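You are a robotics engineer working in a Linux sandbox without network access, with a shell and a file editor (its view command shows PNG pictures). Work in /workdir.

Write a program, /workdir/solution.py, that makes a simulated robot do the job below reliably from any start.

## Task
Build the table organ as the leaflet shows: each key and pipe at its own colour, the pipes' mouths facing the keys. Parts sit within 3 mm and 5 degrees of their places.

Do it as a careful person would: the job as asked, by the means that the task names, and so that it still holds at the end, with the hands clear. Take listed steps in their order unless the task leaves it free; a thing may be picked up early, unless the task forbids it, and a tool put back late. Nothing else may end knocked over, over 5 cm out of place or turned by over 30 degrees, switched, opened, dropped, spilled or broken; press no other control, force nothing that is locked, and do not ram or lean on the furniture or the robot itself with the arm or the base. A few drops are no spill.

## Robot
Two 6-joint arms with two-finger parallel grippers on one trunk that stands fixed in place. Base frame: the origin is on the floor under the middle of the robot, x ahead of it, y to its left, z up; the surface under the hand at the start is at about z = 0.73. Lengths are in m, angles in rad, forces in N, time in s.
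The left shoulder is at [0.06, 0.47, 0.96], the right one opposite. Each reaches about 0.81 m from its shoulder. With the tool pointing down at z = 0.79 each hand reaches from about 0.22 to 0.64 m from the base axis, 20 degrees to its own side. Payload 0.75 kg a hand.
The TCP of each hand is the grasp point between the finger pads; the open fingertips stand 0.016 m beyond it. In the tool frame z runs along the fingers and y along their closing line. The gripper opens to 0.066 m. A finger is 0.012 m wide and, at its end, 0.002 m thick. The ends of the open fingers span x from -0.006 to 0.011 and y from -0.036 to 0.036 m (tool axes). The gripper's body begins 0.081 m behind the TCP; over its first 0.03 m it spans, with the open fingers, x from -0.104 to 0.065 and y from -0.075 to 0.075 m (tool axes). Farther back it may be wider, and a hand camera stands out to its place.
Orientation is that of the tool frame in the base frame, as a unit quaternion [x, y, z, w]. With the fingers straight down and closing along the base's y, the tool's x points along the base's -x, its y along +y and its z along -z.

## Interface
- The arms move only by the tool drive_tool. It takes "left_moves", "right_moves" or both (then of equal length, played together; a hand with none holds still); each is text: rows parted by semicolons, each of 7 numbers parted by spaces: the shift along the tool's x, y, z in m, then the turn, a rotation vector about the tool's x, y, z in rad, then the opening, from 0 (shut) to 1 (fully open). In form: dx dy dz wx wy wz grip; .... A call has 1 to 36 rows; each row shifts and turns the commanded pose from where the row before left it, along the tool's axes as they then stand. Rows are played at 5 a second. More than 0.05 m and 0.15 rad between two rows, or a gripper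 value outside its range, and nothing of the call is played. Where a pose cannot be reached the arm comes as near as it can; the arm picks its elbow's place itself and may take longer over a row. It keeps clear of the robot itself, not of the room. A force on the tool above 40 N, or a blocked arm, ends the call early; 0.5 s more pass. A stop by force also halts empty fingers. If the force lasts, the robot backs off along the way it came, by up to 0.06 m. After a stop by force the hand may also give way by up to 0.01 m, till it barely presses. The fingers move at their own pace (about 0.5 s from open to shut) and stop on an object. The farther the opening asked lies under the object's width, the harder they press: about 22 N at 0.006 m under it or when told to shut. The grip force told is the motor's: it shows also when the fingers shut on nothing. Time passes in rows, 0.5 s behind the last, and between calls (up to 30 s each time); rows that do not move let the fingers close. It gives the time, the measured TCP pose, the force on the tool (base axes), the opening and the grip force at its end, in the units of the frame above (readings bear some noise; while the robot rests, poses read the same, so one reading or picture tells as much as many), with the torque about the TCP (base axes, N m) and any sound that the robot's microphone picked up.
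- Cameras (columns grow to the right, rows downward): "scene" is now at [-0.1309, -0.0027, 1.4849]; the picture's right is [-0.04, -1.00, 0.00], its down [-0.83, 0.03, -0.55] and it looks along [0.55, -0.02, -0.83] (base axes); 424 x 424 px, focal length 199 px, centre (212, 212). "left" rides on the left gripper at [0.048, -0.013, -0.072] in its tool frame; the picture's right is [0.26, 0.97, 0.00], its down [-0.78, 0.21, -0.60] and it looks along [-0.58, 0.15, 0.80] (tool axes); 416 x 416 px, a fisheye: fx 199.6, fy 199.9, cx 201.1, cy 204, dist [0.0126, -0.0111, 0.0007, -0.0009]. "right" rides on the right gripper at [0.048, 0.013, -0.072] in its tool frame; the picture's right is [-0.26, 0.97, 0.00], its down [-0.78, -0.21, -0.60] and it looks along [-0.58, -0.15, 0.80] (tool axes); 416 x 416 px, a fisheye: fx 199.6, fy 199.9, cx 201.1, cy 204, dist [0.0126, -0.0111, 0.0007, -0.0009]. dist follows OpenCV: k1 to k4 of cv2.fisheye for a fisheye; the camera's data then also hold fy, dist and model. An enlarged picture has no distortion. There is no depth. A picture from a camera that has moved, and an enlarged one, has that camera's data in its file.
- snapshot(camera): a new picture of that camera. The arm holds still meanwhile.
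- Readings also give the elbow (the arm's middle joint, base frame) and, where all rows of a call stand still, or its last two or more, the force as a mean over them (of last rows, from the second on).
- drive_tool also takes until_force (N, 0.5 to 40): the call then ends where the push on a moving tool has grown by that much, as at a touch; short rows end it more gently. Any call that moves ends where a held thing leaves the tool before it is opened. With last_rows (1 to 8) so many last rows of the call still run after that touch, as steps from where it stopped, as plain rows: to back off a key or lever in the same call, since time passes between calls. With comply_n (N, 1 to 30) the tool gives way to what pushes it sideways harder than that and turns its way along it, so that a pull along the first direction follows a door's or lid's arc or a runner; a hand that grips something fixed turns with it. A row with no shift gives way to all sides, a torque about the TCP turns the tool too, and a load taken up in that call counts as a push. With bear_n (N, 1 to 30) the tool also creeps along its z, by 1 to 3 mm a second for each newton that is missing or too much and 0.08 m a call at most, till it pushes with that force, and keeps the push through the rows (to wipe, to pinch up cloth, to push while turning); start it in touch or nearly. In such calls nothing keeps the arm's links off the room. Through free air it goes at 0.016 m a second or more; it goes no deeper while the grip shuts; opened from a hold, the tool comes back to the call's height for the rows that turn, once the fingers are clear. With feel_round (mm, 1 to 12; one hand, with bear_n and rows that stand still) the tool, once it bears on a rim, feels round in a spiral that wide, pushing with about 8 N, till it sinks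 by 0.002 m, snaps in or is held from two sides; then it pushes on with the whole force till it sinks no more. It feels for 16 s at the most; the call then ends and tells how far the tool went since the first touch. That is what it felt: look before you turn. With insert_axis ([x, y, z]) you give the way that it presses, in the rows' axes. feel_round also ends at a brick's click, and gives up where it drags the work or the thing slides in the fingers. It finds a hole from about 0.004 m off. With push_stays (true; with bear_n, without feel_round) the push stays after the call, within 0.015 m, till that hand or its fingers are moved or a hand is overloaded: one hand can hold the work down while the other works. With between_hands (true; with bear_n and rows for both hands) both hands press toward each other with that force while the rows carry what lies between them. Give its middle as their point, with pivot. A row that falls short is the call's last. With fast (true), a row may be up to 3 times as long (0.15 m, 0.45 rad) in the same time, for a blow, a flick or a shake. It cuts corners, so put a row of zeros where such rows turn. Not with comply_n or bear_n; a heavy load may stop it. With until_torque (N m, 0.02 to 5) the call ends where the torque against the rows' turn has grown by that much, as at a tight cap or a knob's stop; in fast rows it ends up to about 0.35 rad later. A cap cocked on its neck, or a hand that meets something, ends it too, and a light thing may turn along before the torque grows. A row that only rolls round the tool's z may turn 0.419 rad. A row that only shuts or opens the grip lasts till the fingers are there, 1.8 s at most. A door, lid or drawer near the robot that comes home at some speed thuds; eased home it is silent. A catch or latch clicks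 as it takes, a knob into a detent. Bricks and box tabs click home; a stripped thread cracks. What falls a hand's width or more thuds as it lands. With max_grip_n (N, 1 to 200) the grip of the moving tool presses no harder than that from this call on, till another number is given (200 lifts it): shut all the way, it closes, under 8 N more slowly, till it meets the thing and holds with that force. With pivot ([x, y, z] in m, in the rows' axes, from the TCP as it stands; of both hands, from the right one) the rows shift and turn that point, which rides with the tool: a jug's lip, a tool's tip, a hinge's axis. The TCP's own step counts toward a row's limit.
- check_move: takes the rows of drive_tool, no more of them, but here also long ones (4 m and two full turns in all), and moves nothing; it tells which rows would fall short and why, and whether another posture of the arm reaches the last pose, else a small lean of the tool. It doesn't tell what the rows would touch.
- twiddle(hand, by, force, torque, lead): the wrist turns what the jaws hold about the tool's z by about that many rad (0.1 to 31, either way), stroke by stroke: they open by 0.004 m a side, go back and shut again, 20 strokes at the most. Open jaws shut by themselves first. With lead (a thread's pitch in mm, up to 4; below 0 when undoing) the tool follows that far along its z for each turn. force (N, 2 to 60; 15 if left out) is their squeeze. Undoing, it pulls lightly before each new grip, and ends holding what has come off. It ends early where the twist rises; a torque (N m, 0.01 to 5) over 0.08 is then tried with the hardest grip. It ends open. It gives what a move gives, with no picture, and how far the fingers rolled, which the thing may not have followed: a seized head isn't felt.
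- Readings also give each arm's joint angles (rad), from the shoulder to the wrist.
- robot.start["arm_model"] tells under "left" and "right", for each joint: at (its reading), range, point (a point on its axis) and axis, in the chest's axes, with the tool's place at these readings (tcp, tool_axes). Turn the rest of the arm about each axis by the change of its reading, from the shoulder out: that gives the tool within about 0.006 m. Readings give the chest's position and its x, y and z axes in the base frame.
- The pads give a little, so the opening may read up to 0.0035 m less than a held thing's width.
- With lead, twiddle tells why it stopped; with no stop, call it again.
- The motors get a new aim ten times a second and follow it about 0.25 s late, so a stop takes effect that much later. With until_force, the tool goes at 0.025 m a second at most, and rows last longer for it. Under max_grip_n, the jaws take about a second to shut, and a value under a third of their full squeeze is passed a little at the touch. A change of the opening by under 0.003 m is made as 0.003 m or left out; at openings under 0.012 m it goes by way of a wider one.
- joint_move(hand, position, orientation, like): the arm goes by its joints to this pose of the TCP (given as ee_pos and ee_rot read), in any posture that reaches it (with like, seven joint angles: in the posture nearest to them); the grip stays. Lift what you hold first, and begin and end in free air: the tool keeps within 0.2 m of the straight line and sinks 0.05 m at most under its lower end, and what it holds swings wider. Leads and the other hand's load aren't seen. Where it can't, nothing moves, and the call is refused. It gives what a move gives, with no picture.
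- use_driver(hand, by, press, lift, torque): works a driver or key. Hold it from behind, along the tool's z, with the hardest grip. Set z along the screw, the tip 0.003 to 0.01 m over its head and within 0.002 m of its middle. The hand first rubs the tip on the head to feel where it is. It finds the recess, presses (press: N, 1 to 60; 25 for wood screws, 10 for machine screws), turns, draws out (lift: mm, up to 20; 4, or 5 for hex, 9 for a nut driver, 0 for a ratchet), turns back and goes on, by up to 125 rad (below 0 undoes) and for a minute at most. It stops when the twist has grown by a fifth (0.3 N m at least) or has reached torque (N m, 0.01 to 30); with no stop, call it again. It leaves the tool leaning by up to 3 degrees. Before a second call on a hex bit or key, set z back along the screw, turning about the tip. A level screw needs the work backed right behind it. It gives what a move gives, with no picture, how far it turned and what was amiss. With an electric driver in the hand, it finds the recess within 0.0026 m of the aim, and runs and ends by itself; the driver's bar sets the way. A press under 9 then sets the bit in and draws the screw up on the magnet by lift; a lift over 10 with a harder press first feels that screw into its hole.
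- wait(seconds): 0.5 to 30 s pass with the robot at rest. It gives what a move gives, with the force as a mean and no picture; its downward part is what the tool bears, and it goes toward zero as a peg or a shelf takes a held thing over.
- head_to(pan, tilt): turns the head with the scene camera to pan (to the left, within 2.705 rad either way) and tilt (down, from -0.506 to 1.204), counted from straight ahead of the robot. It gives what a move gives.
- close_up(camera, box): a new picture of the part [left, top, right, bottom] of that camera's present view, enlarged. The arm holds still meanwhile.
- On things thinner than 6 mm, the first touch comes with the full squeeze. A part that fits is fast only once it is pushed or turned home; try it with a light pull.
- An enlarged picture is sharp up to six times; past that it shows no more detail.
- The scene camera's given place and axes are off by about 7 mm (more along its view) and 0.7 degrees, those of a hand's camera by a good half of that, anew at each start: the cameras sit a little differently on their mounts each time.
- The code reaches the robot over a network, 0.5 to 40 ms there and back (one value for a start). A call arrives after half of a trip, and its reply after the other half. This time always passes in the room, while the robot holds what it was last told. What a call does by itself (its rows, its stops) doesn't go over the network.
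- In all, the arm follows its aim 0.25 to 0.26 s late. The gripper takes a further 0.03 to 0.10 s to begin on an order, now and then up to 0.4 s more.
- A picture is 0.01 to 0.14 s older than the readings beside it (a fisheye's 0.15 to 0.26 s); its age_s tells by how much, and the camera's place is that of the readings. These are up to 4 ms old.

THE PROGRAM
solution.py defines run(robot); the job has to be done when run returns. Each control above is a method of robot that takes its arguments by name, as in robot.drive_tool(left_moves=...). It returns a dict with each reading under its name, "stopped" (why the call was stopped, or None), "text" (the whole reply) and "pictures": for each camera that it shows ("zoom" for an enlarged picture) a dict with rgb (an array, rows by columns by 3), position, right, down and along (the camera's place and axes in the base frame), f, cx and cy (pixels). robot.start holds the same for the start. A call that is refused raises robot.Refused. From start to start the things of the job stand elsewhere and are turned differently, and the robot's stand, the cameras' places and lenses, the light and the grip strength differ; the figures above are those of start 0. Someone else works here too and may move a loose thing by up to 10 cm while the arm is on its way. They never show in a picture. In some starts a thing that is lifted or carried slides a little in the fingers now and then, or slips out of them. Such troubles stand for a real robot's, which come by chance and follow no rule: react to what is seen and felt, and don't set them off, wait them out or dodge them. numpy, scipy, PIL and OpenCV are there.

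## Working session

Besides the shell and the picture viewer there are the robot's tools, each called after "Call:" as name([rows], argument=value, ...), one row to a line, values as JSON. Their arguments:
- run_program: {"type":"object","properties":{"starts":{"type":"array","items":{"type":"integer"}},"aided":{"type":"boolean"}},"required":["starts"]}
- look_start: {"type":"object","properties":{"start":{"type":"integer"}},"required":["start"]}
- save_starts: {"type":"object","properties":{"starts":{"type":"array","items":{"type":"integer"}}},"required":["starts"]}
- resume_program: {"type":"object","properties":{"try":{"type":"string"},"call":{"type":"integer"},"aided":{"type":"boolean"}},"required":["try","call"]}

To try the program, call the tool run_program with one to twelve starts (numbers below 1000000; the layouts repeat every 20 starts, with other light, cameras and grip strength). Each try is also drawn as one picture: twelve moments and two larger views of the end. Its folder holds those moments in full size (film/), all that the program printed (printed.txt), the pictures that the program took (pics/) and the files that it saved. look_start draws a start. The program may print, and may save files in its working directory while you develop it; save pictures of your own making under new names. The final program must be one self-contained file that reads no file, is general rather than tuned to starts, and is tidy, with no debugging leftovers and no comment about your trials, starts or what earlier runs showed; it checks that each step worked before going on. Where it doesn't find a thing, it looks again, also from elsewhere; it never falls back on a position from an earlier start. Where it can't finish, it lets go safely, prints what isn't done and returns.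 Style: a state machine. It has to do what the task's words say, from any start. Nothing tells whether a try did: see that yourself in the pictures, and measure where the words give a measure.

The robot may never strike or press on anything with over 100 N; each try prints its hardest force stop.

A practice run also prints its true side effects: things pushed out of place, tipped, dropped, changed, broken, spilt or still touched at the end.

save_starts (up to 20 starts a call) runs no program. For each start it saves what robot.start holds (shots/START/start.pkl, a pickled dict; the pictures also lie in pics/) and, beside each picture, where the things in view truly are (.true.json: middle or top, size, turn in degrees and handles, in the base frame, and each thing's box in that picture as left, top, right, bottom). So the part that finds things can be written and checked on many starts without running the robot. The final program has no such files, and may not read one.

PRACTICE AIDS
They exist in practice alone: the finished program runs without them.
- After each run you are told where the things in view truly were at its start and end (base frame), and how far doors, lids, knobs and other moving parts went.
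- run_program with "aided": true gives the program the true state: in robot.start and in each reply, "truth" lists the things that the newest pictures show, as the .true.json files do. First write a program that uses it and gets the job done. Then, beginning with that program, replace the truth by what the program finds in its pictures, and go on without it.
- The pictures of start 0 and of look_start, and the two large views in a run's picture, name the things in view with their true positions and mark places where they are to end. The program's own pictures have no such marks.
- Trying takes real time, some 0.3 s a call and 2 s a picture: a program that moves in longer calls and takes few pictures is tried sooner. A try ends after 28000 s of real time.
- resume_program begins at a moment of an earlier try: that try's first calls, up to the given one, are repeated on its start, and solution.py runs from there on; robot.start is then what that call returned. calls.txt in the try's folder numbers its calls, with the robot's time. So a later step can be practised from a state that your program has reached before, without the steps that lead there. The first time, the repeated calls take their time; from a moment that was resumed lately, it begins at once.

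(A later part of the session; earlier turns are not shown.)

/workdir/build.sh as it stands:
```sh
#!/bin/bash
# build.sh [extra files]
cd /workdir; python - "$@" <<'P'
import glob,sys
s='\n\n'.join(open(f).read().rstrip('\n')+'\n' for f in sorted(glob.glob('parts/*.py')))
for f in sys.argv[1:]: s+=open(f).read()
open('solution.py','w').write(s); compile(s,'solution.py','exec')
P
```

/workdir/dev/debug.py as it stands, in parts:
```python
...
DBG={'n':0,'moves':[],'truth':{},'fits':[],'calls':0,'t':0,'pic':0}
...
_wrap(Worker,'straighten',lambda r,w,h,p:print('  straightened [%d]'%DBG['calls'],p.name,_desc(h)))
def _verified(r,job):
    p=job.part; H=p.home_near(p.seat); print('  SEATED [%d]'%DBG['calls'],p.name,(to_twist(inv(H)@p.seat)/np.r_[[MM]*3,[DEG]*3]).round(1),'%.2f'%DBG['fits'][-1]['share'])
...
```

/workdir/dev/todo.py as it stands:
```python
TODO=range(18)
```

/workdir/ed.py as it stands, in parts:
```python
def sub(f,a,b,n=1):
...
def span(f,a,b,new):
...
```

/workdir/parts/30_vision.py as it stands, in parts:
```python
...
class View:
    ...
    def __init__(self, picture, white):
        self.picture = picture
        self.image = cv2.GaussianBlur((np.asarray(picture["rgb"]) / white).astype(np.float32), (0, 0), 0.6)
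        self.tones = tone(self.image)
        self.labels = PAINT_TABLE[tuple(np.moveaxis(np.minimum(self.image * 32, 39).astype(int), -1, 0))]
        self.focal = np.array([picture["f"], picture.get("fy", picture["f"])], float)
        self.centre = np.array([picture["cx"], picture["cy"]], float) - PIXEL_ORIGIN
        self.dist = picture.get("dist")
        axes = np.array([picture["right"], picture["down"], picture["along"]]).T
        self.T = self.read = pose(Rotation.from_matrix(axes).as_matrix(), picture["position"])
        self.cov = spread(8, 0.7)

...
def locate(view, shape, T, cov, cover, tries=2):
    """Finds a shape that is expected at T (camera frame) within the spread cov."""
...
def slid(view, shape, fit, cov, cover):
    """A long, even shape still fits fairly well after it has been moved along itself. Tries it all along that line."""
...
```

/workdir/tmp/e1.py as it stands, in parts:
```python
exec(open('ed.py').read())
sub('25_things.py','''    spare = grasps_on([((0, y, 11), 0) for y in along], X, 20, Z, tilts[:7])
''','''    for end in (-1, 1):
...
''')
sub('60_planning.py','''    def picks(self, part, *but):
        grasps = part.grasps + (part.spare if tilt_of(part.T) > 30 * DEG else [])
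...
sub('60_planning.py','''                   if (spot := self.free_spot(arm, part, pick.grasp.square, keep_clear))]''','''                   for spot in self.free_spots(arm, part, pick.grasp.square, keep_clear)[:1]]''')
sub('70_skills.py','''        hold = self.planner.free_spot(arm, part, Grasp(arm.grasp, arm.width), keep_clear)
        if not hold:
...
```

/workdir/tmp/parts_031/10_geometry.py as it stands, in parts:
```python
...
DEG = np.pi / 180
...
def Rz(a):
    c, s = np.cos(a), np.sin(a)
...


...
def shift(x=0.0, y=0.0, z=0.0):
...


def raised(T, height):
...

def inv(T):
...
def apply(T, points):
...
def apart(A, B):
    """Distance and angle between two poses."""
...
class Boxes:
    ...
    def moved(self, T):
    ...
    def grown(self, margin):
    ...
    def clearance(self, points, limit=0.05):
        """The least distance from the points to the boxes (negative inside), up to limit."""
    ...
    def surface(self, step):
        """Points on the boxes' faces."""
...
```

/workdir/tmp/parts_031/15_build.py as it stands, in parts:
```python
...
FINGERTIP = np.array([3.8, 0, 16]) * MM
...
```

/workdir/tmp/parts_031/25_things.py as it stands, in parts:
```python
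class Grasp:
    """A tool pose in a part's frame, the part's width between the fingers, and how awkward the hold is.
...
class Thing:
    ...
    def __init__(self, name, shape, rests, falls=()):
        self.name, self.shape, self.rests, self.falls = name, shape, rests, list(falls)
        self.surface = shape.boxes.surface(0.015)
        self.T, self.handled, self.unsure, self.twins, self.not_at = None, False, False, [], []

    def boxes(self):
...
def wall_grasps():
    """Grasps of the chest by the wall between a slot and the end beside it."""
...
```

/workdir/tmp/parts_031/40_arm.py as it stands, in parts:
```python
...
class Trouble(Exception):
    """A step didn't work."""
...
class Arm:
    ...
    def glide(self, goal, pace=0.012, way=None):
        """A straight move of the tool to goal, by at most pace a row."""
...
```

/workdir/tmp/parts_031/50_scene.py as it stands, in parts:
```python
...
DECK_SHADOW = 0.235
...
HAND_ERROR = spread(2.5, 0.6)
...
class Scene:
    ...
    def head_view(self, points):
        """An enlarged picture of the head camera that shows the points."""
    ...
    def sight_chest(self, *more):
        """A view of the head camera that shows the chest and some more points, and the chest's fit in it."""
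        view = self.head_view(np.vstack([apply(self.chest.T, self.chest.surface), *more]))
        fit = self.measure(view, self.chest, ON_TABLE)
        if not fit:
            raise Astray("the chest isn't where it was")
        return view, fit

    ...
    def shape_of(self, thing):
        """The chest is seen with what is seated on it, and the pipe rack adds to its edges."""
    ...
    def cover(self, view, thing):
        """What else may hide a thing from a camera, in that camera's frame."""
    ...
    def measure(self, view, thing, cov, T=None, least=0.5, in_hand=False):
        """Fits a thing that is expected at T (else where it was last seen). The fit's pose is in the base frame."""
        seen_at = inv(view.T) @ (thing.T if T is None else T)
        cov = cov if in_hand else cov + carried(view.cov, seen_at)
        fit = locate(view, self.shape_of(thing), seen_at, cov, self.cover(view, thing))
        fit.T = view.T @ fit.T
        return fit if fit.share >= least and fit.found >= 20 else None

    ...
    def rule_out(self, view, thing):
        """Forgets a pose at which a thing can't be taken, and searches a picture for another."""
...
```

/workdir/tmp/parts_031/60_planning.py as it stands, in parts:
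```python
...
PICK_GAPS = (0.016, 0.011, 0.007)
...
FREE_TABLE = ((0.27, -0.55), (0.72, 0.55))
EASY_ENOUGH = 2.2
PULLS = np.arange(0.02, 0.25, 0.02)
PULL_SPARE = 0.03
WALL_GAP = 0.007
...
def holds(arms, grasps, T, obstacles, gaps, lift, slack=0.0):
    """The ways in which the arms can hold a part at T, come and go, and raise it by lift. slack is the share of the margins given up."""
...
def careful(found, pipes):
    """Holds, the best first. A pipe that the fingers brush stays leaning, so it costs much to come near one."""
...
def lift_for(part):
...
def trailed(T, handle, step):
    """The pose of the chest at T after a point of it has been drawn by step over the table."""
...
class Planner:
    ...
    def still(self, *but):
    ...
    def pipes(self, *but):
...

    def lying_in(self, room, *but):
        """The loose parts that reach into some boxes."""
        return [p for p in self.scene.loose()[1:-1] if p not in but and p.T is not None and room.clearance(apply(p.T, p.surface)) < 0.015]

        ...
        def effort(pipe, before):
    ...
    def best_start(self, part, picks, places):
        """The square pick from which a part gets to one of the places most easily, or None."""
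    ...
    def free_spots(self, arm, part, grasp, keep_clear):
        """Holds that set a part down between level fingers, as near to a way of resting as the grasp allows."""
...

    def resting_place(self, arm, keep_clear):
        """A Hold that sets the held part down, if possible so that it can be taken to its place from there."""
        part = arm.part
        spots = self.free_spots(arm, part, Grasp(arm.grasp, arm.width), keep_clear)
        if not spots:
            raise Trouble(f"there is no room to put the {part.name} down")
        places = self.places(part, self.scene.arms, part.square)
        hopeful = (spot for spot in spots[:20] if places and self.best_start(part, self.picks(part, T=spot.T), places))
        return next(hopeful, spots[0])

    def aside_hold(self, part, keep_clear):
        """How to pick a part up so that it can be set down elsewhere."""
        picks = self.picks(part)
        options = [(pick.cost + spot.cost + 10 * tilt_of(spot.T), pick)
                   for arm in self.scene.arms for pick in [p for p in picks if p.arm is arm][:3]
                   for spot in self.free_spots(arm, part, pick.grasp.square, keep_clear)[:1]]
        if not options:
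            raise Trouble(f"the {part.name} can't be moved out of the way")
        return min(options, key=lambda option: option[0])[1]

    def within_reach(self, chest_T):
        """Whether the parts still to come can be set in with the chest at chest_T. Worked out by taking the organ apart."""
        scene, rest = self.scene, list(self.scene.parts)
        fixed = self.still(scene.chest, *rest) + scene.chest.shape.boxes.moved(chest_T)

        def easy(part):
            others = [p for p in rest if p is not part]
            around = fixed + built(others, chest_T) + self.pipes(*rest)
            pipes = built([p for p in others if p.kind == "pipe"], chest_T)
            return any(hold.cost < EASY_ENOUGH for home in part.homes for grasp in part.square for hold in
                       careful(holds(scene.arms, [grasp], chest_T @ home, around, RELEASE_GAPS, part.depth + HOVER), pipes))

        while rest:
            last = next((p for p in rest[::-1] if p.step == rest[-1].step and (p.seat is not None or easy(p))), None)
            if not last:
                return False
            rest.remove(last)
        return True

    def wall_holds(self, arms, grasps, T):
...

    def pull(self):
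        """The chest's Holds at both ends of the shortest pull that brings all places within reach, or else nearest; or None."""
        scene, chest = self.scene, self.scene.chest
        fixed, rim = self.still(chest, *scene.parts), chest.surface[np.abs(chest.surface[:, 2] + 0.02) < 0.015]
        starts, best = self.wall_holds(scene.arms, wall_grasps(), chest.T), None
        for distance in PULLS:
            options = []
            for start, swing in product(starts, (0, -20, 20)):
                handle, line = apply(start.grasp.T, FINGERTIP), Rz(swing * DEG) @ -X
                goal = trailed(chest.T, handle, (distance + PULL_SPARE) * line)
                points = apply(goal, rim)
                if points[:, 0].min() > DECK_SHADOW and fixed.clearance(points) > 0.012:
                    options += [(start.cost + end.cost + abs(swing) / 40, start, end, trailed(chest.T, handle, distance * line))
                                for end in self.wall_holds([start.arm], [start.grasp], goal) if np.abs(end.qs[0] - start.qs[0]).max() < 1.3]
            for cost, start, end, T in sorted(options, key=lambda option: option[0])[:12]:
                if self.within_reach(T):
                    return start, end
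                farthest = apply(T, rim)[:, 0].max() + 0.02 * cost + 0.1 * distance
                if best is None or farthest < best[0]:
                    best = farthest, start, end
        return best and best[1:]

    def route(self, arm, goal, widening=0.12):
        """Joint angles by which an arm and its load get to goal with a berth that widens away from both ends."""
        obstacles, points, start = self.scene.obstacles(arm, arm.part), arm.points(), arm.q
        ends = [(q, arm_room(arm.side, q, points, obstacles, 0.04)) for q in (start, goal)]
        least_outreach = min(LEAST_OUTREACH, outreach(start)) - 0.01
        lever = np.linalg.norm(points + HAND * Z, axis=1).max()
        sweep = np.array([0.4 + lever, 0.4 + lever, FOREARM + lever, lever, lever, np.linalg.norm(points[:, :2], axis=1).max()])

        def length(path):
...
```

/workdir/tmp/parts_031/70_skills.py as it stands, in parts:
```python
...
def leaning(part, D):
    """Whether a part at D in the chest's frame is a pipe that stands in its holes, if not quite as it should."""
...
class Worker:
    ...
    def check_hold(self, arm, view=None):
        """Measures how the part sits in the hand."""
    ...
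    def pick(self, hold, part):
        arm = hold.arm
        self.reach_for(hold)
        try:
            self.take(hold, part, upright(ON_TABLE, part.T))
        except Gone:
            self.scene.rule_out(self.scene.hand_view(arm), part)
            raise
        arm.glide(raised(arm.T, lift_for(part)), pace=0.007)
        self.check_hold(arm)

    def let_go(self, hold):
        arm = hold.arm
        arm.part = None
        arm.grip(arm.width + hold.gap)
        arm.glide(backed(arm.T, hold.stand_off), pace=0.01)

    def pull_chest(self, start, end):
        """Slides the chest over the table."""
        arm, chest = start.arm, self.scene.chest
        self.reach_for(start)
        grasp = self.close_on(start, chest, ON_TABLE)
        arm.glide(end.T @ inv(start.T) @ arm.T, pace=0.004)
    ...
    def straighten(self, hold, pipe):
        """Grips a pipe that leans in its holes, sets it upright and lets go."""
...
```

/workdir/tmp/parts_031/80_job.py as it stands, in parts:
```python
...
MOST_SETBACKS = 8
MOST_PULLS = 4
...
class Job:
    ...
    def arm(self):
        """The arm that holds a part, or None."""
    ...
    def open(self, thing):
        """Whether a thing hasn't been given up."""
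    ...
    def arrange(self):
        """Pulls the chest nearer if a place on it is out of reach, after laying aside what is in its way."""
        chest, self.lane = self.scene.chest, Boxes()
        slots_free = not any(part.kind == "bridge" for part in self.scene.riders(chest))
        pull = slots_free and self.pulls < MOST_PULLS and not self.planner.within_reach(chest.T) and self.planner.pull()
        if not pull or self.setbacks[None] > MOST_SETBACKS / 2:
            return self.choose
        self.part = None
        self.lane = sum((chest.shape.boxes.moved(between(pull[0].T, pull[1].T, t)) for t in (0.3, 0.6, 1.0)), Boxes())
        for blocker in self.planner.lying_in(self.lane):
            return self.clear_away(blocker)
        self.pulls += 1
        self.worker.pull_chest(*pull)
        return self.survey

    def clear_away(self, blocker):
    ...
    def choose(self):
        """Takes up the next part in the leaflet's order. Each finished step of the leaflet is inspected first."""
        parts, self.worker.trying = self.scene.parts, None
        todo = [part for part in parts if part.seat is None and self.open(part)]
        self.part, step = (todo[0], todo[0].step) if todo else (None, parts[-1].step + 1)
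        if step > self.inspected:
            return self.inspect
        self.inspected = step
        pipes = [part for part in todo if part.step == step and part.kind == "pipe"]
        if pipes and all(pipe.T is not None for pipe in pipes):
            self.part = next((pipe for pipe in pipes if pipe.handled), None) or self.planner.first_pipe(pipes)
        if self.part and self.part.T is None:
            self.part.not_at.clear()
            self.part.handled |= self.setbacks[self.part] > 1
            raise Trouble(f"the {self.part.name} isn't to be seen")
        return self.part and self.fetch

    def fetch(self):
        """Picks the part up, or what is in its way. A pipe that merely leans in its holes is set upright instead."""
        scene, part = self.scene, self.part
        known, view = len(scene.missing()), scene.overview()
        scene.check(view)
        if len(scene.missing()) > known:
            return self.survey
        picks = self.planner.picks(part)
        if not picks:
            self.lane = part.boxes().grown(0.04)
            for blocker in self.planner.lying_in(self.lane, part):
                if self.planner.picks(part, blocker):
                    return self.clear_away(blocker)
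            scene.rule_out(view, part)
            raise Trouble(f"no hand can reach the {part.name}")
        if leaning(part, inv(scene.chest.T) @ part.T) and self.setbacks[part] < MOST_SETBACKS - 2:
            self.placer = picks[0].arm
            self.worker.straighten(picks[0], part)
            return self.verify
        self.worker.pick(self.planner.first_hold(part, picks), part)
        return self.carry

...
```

```bash
cd /workdir && grep -h ALARM tmp/a.txt tmp/b.txt | grep -v "31.100.*pipe rack" | cut -c1-150; grep -h "missed.*head" tmp/a.txt | grep -v "31.100.*left 72" | cut -c1-150; python - <<'E'
exec(open('ed.py').read())
sub('25_things.py','''        self.T, self.handled, self.unsure, self.twins, self.not_at = None, False, False, [], []
''','''        self.long = np.ptp(self.surface[:, 0]) > 0.3
        self.T, self.handled, self.unsure, self.twins, self.not_at = None, False, False, [], []
''')
sub('50_scene.py','''        fit = locate(view, self.shape_of(thing), seen_at, cov, self.cover(view, thing))
        fit.T = view.T @ fit.T
''','''        shape, cover = self.shape_of(thing), self.cover(view, thing)
        fit = locate(view, shape, seen_at, cov, cover)
        if thing.long and view.from_afar and not in_hand and fit.share < 0.92:
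            fit = slid(view, shape, fit, cov, cover)
        fit.T = view.T @ fit.T
''')
sub('30_vision.py','''        self.dist = picture.get("dist")
''','''        self.dist = picture.get("dist")
        self.from_afar = self.dist is None
''')
sub('50_scene.py','''        if not fit:
            raise Astray''','''        if not fit or apart(fit.T, self.chest.T)[0] > 0.02:
            raise Astray''')
sub('70_skills.py','''        arm.glide(raised(arm.T, lift_for(part)), pace=0.007)
        self.check_hold(arm)
''','''        arm.glide(raised(arm.T, lift_for(part)), pace=0.007)
        if part.long:
            self.check_ends(arm)
        self.check_hold(arm)

    def check_ends(self, arm):
        """Where along its length a long part is held. Only the head's camera sees both its ends."""
        part = arm.part
        view = self.scene.head_view(apply(part.T, 1.6 * part.feet))
        fit = self.scene.measure(view, part, HAND_ERROR)
        along = (inv(part.T) @ fit.T)[0, 3] if fit else 0
        if abs(along) > 0.012:
            arm.grasp = shift(-along) @ arm.grasp
''')
# lookahead when setting down
span('60_planning.py','    def resting_place','    def aside_hold','''    def resting_place(self, arm, keep_clear):
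        """A Hold that sets the held part down: if possible so that it leaves room for others, and can be taken on from there."""
        part = arm.part
        spots = self.free_spots(arm, part, Grasp(arm.grasp, arm.width), keep_clear)
        if not spots:
            raise Trouble(f"there is no room to put the {part.name} down")
        for other in self.lying_in(keep_clear):
            wanted = [apply(spot.T, other.surface) for pick in self.picks(other, part)[:2]
                      for spot in self.free_spots(pick.arm, other, pick.grasp.square, keep_clear)]
            left = [sum(part.shape.boxes.moved(spot.T).clearance(points) > 0.02 for points in wanted) for spot in spots]
            spots = [spot for spot, count in zip(spots, left) if count >= max(left) / 2]
        places = self.places(part, self.scene.arms, part.square)
        hopeful = (spot for spot in spots[:20] if places and self.best_start(part, self.picks(part, T=spot.T), places))
        return next(hopeful, spots[0])

''')
sub('60_planning.py','EASY_ENOUGH = 2.2\nPULLS = np.arange(0.02, 0.25, 0.02)\n','BEARABLE, EASY = 2.2, 1.25\nPULLS = np.arange(0.02, 0.25, 0.02)\n')
sub('60_planning.py','''    def within_reach(self, chest_T):
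        """Whether the parts still to come can be set in with the chest at chest_T. Worked out by taking the organ apart."""''',
'''    def within_reach(self, chest_T, effort):
        """Whether, with the chest at chest_T, no part still to come costs more than effort. Worked out by taking the organ apart."""''')
sub('60_planning.py','hold.cost < EASY_ENOUGH','hold.cost < effort')
span('60_planning.py','    def pull(self):','    def route','''    def pulls(self, distance, starts):
        """The best ways to draw the chest nearer by a distance and a little more: the cost, both Holds and its pose at that distance."""
        chest, options = self.scene.chest, []
        fixed, rim = self.still(chest, *self.scene.parts), chest.surface[np.abs(chest.surface[:, 2] + 0.02) < 0.015]
        for start, swing in product(starts, (0, -20, 20)):
            handle, line = apply(start.grasp.T, FINGERTIP), Rz(swing * DEG) @ -X
            goal = trailed(chest.T, handle, (distance + PULL_SPARE) * line)
            points = apply(goal, rim)
            if points[:, 0].min() > DECK_SHADOW and fixed.clearance(points) > 0.012:
                options += [(start.cost + end.cost + abs(swing) / 40, start, end, trailed(chest.T, handle, distance * line))
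                            for end in self.wall_holds([start.arm], [start.grasp], goal) if np.abs(end.qs[0] - start.qs[0]).max() < 1.3]
        return sorted(options, key=lambda option: option[0])[:12]

    def pull(self):
        """The chest's Holds at both ends of a pull, or None if none is needed.

        It is the shortest pull that makes all places bearable, else the one that brings them nearest.
        If they are bearable already, it is a short pull that makes them easy.
        """
        chest, nearest = self.scene.chest, []
        if self.within_reach(chest.T, EASY):
            return None
        bearable, starts = self.within_reach(chest.T, BEARABLE), self.wall_holds(self.scene.arms, wall_grasps(), chest.T)
        for distance in PULLS[:3] if bearable else PULLS:
            for cost, start, end, T in self.pulls(distance, starts):
                if self.within_reach(T, EASY if bearable else BEARABLE):
                    return start, end
                nearest.append((apply(T, chest.surface)[:, 0].max() + 0.02 * cost + 0.1 * distance, start, end))
        return min(nearest, key=lambda way: way[0])[1:] if nearest and not bearable else None

''')
sub('80_job.py','self.pulls < MOST_PULLS and not self.planner.within_reach(chest.T) and self.planner.pull()','self.pulls < MOST_PULLS and self.planner.pull()')
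sub('60_planning.py','''    def lying_in(''','''    def touches(self, pipe):
        """The ways to hold a pipe where it stands, with no need to lift it."""
        return careful(holds(self.scene.arms, pipe.grasps, pipe.T, self.still(pipe), PICK_GAPS, 0.0, slack=0.5), self.pipes(pipe))

    def lying_in(''')
span('80_job.py','        picks = self.planner.picks(part)\n','        self.worker.pick(self.planner.first_hold','''        leans = leaning(part, inv(scene.chest.T) @ part.T)
        if leans and self.setbacks[part] < MOST_SETBACKS - 2:
            for hold in self.planner.touches(part):
                self.placer = hold.arm
                self.worker.straighten(hold, part)
                return self.verify
        picks = self.planner.picks(part)
        if not picks:
            self.lane = part.boxes().grown(0.04)
            for blocker in self.planner.lying_in(self.lane, part):
                if self.planner.picks(part, blocker):
                    return self.clear_away(blocker)
            if not leans:
                scene.rule_out(view, part)
            raise Trouble(f"no hand can reach the {part.name}")
''')
sub('80_job.py','''        todo = [part for part in parts if part.seat is None and self.open(part)]
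''','''        upheld = all(part.seat is not None or self.open(part) for part in parts if part.name == "pipe rack")
        todo = [part for part in parts if part.seat is None and self.open(part) and (upheld or part.kind != "pipe")]
''')
E
./build.sh; grep -n "def clearance" -A14 parts/10_geometry.py
```

```text
  missed 31.100 1094 ('pipe rack', 'head') dx -72 left 36: 0.77/225 true 0.66/197
142:    def clearance(self, points, limit=0.05):
143-        """The least distance from the points to the boxes (negative inside), up to limit."""
144-        lo, hi = points.min(0), points.max(0)
145-        reach = np.einsum("nij,nj->ni", np.abs(self.T[:, :3, :3]), self.half) + limit
146-        close = self.only(((self.T[:, :3, 3] + reach > lo) & (self.T[:, :3, 3] - reach < hi)).all(1))
147-        if not len(close.T):
148-            return limit
149-        d = np.abs(close.local(points)) - close.half[:, None]
150-        deepest = d.max(2).min()
151-        if deepest <= 0 or deepest > limit:
152-            return min(deepest, limit)
153-        return min(limit, np.sqrt((np.maximum(d, 0) ** 2).sum(2).min()))
154-
155-    def hide(self, points):
156-        """Which points the boxes hide from the origin."""
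```

```bash
cd /workdir && (OMP_NUM_THREADS=1 timeout 1500 python mock.py 11:1 18:1 18:2 14:1 12:3 > tmp/m1.txt 2>&1 & OMP_NUM_THREADS=1 timeout 1500 python mock.py 9:1 18:3 11:2 18:4 > tmp/m2.txt 2>&1; wait); cut -c1-300 tmp/m1.txt tmp/m2.txt
```

```text
Still running in the background as job /tmp/bash_jobs.1000/ac25f2315e00 (pid 13239).
```

```bash
cd /workdir && cut -c1-300 tmp/m1.txt tmp/m2.txt
```

```text
11:1 OK calls 1410 113s swaps 14 aside 2 ['pull [-23.  -4.]', 'pull [-23.  -5.]', 'pull [-22.  -2.]', 'pull [-22.  -2.]'] {} 
18:1 OK calls 1253 173s swaps 8 aside 2 ['pull [-104.  -19.]', 'pull [-110.   -0.]', 'pull [-104.  -19.]'] {} 
18:2 OK calls 1296 185s swaps 8 aside 2 ['pull [-110.   -0.]', 'pull [-110.   -0.]', 'pull [-104.  -19.]'] {} 
14:1 OK calls 1282 132s swaps 9 aside 2 ['pull [-70.   4.]', 'pull [-70.   4.]'] {} 
12:3 OK calls 1198 79s swaps 10 aside 0 [] {} 
9:1 OK calls 1182 194s swaps 6 aside 4 ['pull [-201.   57.]', 'pull [-201.   57.]', 'pull [-201.   57.]'] {"the pink key can't be taken to its place as it is h": 1} 
18:3 OK calls 1160 169s swaps 7 aside 2 ['pull [-110.   -0.]', 'pull [-104.  -19.]', 'pull [-104.  -19.]'] {} 
11:2 OK calls 1395 113s swaps 14 aside 2 ['pull [-23.  -5.]', 'pull [-23.  -4.]', 'pull [-22.  -2.]', 'pull [-22.  -2.]'] {} 
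18:4 OK calls 1226 192s swaps 9 aside 2 ['pull [-104.  -19.]', 'pull [-104.  -19.]', 'pull [-110.   -0.]'] {} 
```

```bash
cd /workdir && grep -v "^  next.*|" tmp/mock_11_1.txt | sed -E 's/tip\[[^]]*\]//; s/ +/ /g' | cut -c1-120 | awk '/^\[/{printf "%s %s %s ->",$1,$2,$3; next} {print}' | head -40
```

```text
 ## 66 pull [-23. -4.]
 ## 96 aside
 ## 101 pull [-23. -5.]
 ## 125 pull [-22. -2.]
 ## 152 aside
 ## 159 pull [-22. -2.]
[185] red key: -> next left z[-0. 0.8 -0.6] q[ 1. 0.5 2.1 -1.8 0.7 -0.6] gap14 cost0.91
[257] orange key: -> next left z[-0. 0.4 -0.9] q[ 0.9 0.5 1.8 -0.5 0.6 -1.9] gap9 cost0.43
[331] yellow key: -> next left z[-0. 0.4 -0.9] q[ 0.9 0.6 1.6 -0.5 0.7 -1.9] gap9 cost0.40
[405] green key: -> next left z[ 0. 0.7 -0.7] q[ 1.1 0.7 1.7 -1.1 0.7 -1.3] gap9 cost0.79
[487] teal key: -> next right z[ 0. 0.6 -0.8] q[ 1.1 1. 0.9 -0.6 1.1 -1.7] gap9 cost0.53
[529] blue key: -> next right z[ 0. 0.2 -1. ] q[ 1. 1. 0.9 -0.2 1.2 1.1] gap9 cost0.58
[568] purple key: -> next right z[-0. 0.2 -1. ] q[ 0.9 0.9 0.9 -0.2 1.2 -2.2] gap9 cost0.32
[607] pink key: -> next right z[ 0. 0.2 -1. ] q[ 0.9 0.8 1.2 -0.2 1. 1. ] gap9 cost0.38
[653] key rail: -> next left z[-0.3 -0. -1. ] q[0.6 0.8 1.1 0.2 1.1 2.1] gap9 cost1.73
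[702] pipe rack: -> next left z[-0.5 -0. -0.9] q[0.5 1. 0.9 0.5 1.1 1.8] gap14 cost0.96
[752] green pipe: -> next left z[-0. 0.6 -0.8] q[ 0.8 0.8 1. -0.5 1. 1. ] gap14 cost0.64
[852] yellow pipe: -> next left z[ 0.8 0. -0.6] q[0.4 0.8 1.1 0.9 1.1 1.6] gap14 cost0.69
[952] orange pipe: -> next left z[ 0.6 0. -0.8] q[ 0.4 0.7 1. 0.6 1.3 -1.3] gap14 cost0.82
[1056] red pipe: -> next left z[ 0.6 0. -0.8] q[ 0.3 0.7 1. 0.6 1.3 -1.4] gap14 cost0.70
[1100] teal pipe: -> next right z[-0.9 -0. -0.4] q[0.6 1. 0.8 1.2 0.9 1.5] gap14 cost1.20
[1169] blue pipe: -> next right z[-0.9 -0. -0.4] q[0.5 1. 1. 1.3 0.9 1.4] gap14 cost0.77
[1246] purple pipe: -> next right z[-0.8 0. -0.6] q[0.5 0.9 1. 0.9 1. 1.6] gap14 cost0.59
[1325] pink pipe: -> next right z[-0.8 -0. -0.6] q[0.4 0.8 1.2 1. 1. 1.5] gap14 cost0.62
The organ is built.
```

```bash
cd /workdir && python - <<'E'
s=open('dev/debug.py').read()
s=s.replace("def _verified(r,job):","""_old_slid=slid
def slid(view,shape,fit,cov,cover):
    o=_old_slid(view,shape,fit,cov,cover)
    if apart(o.T,fit.T)[0]>.005: print('  SLID',DBG['pic'],'%.0fmm %.2f/%d -> %.2f/%d'%(apart(o.T,fit.T)[0]*1e3,fit.share,fit.found,o.share,o.found))
    return o
def _verified(r,job):""")
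open('dev/debug.py','w').write(s)
E
./build.sh dev/debug.py dev/todo.py && python -c "import solution" && rm -rf tmp/parts_032 && cp -r parts tmp/parts_032
```

```text
(no output)
```

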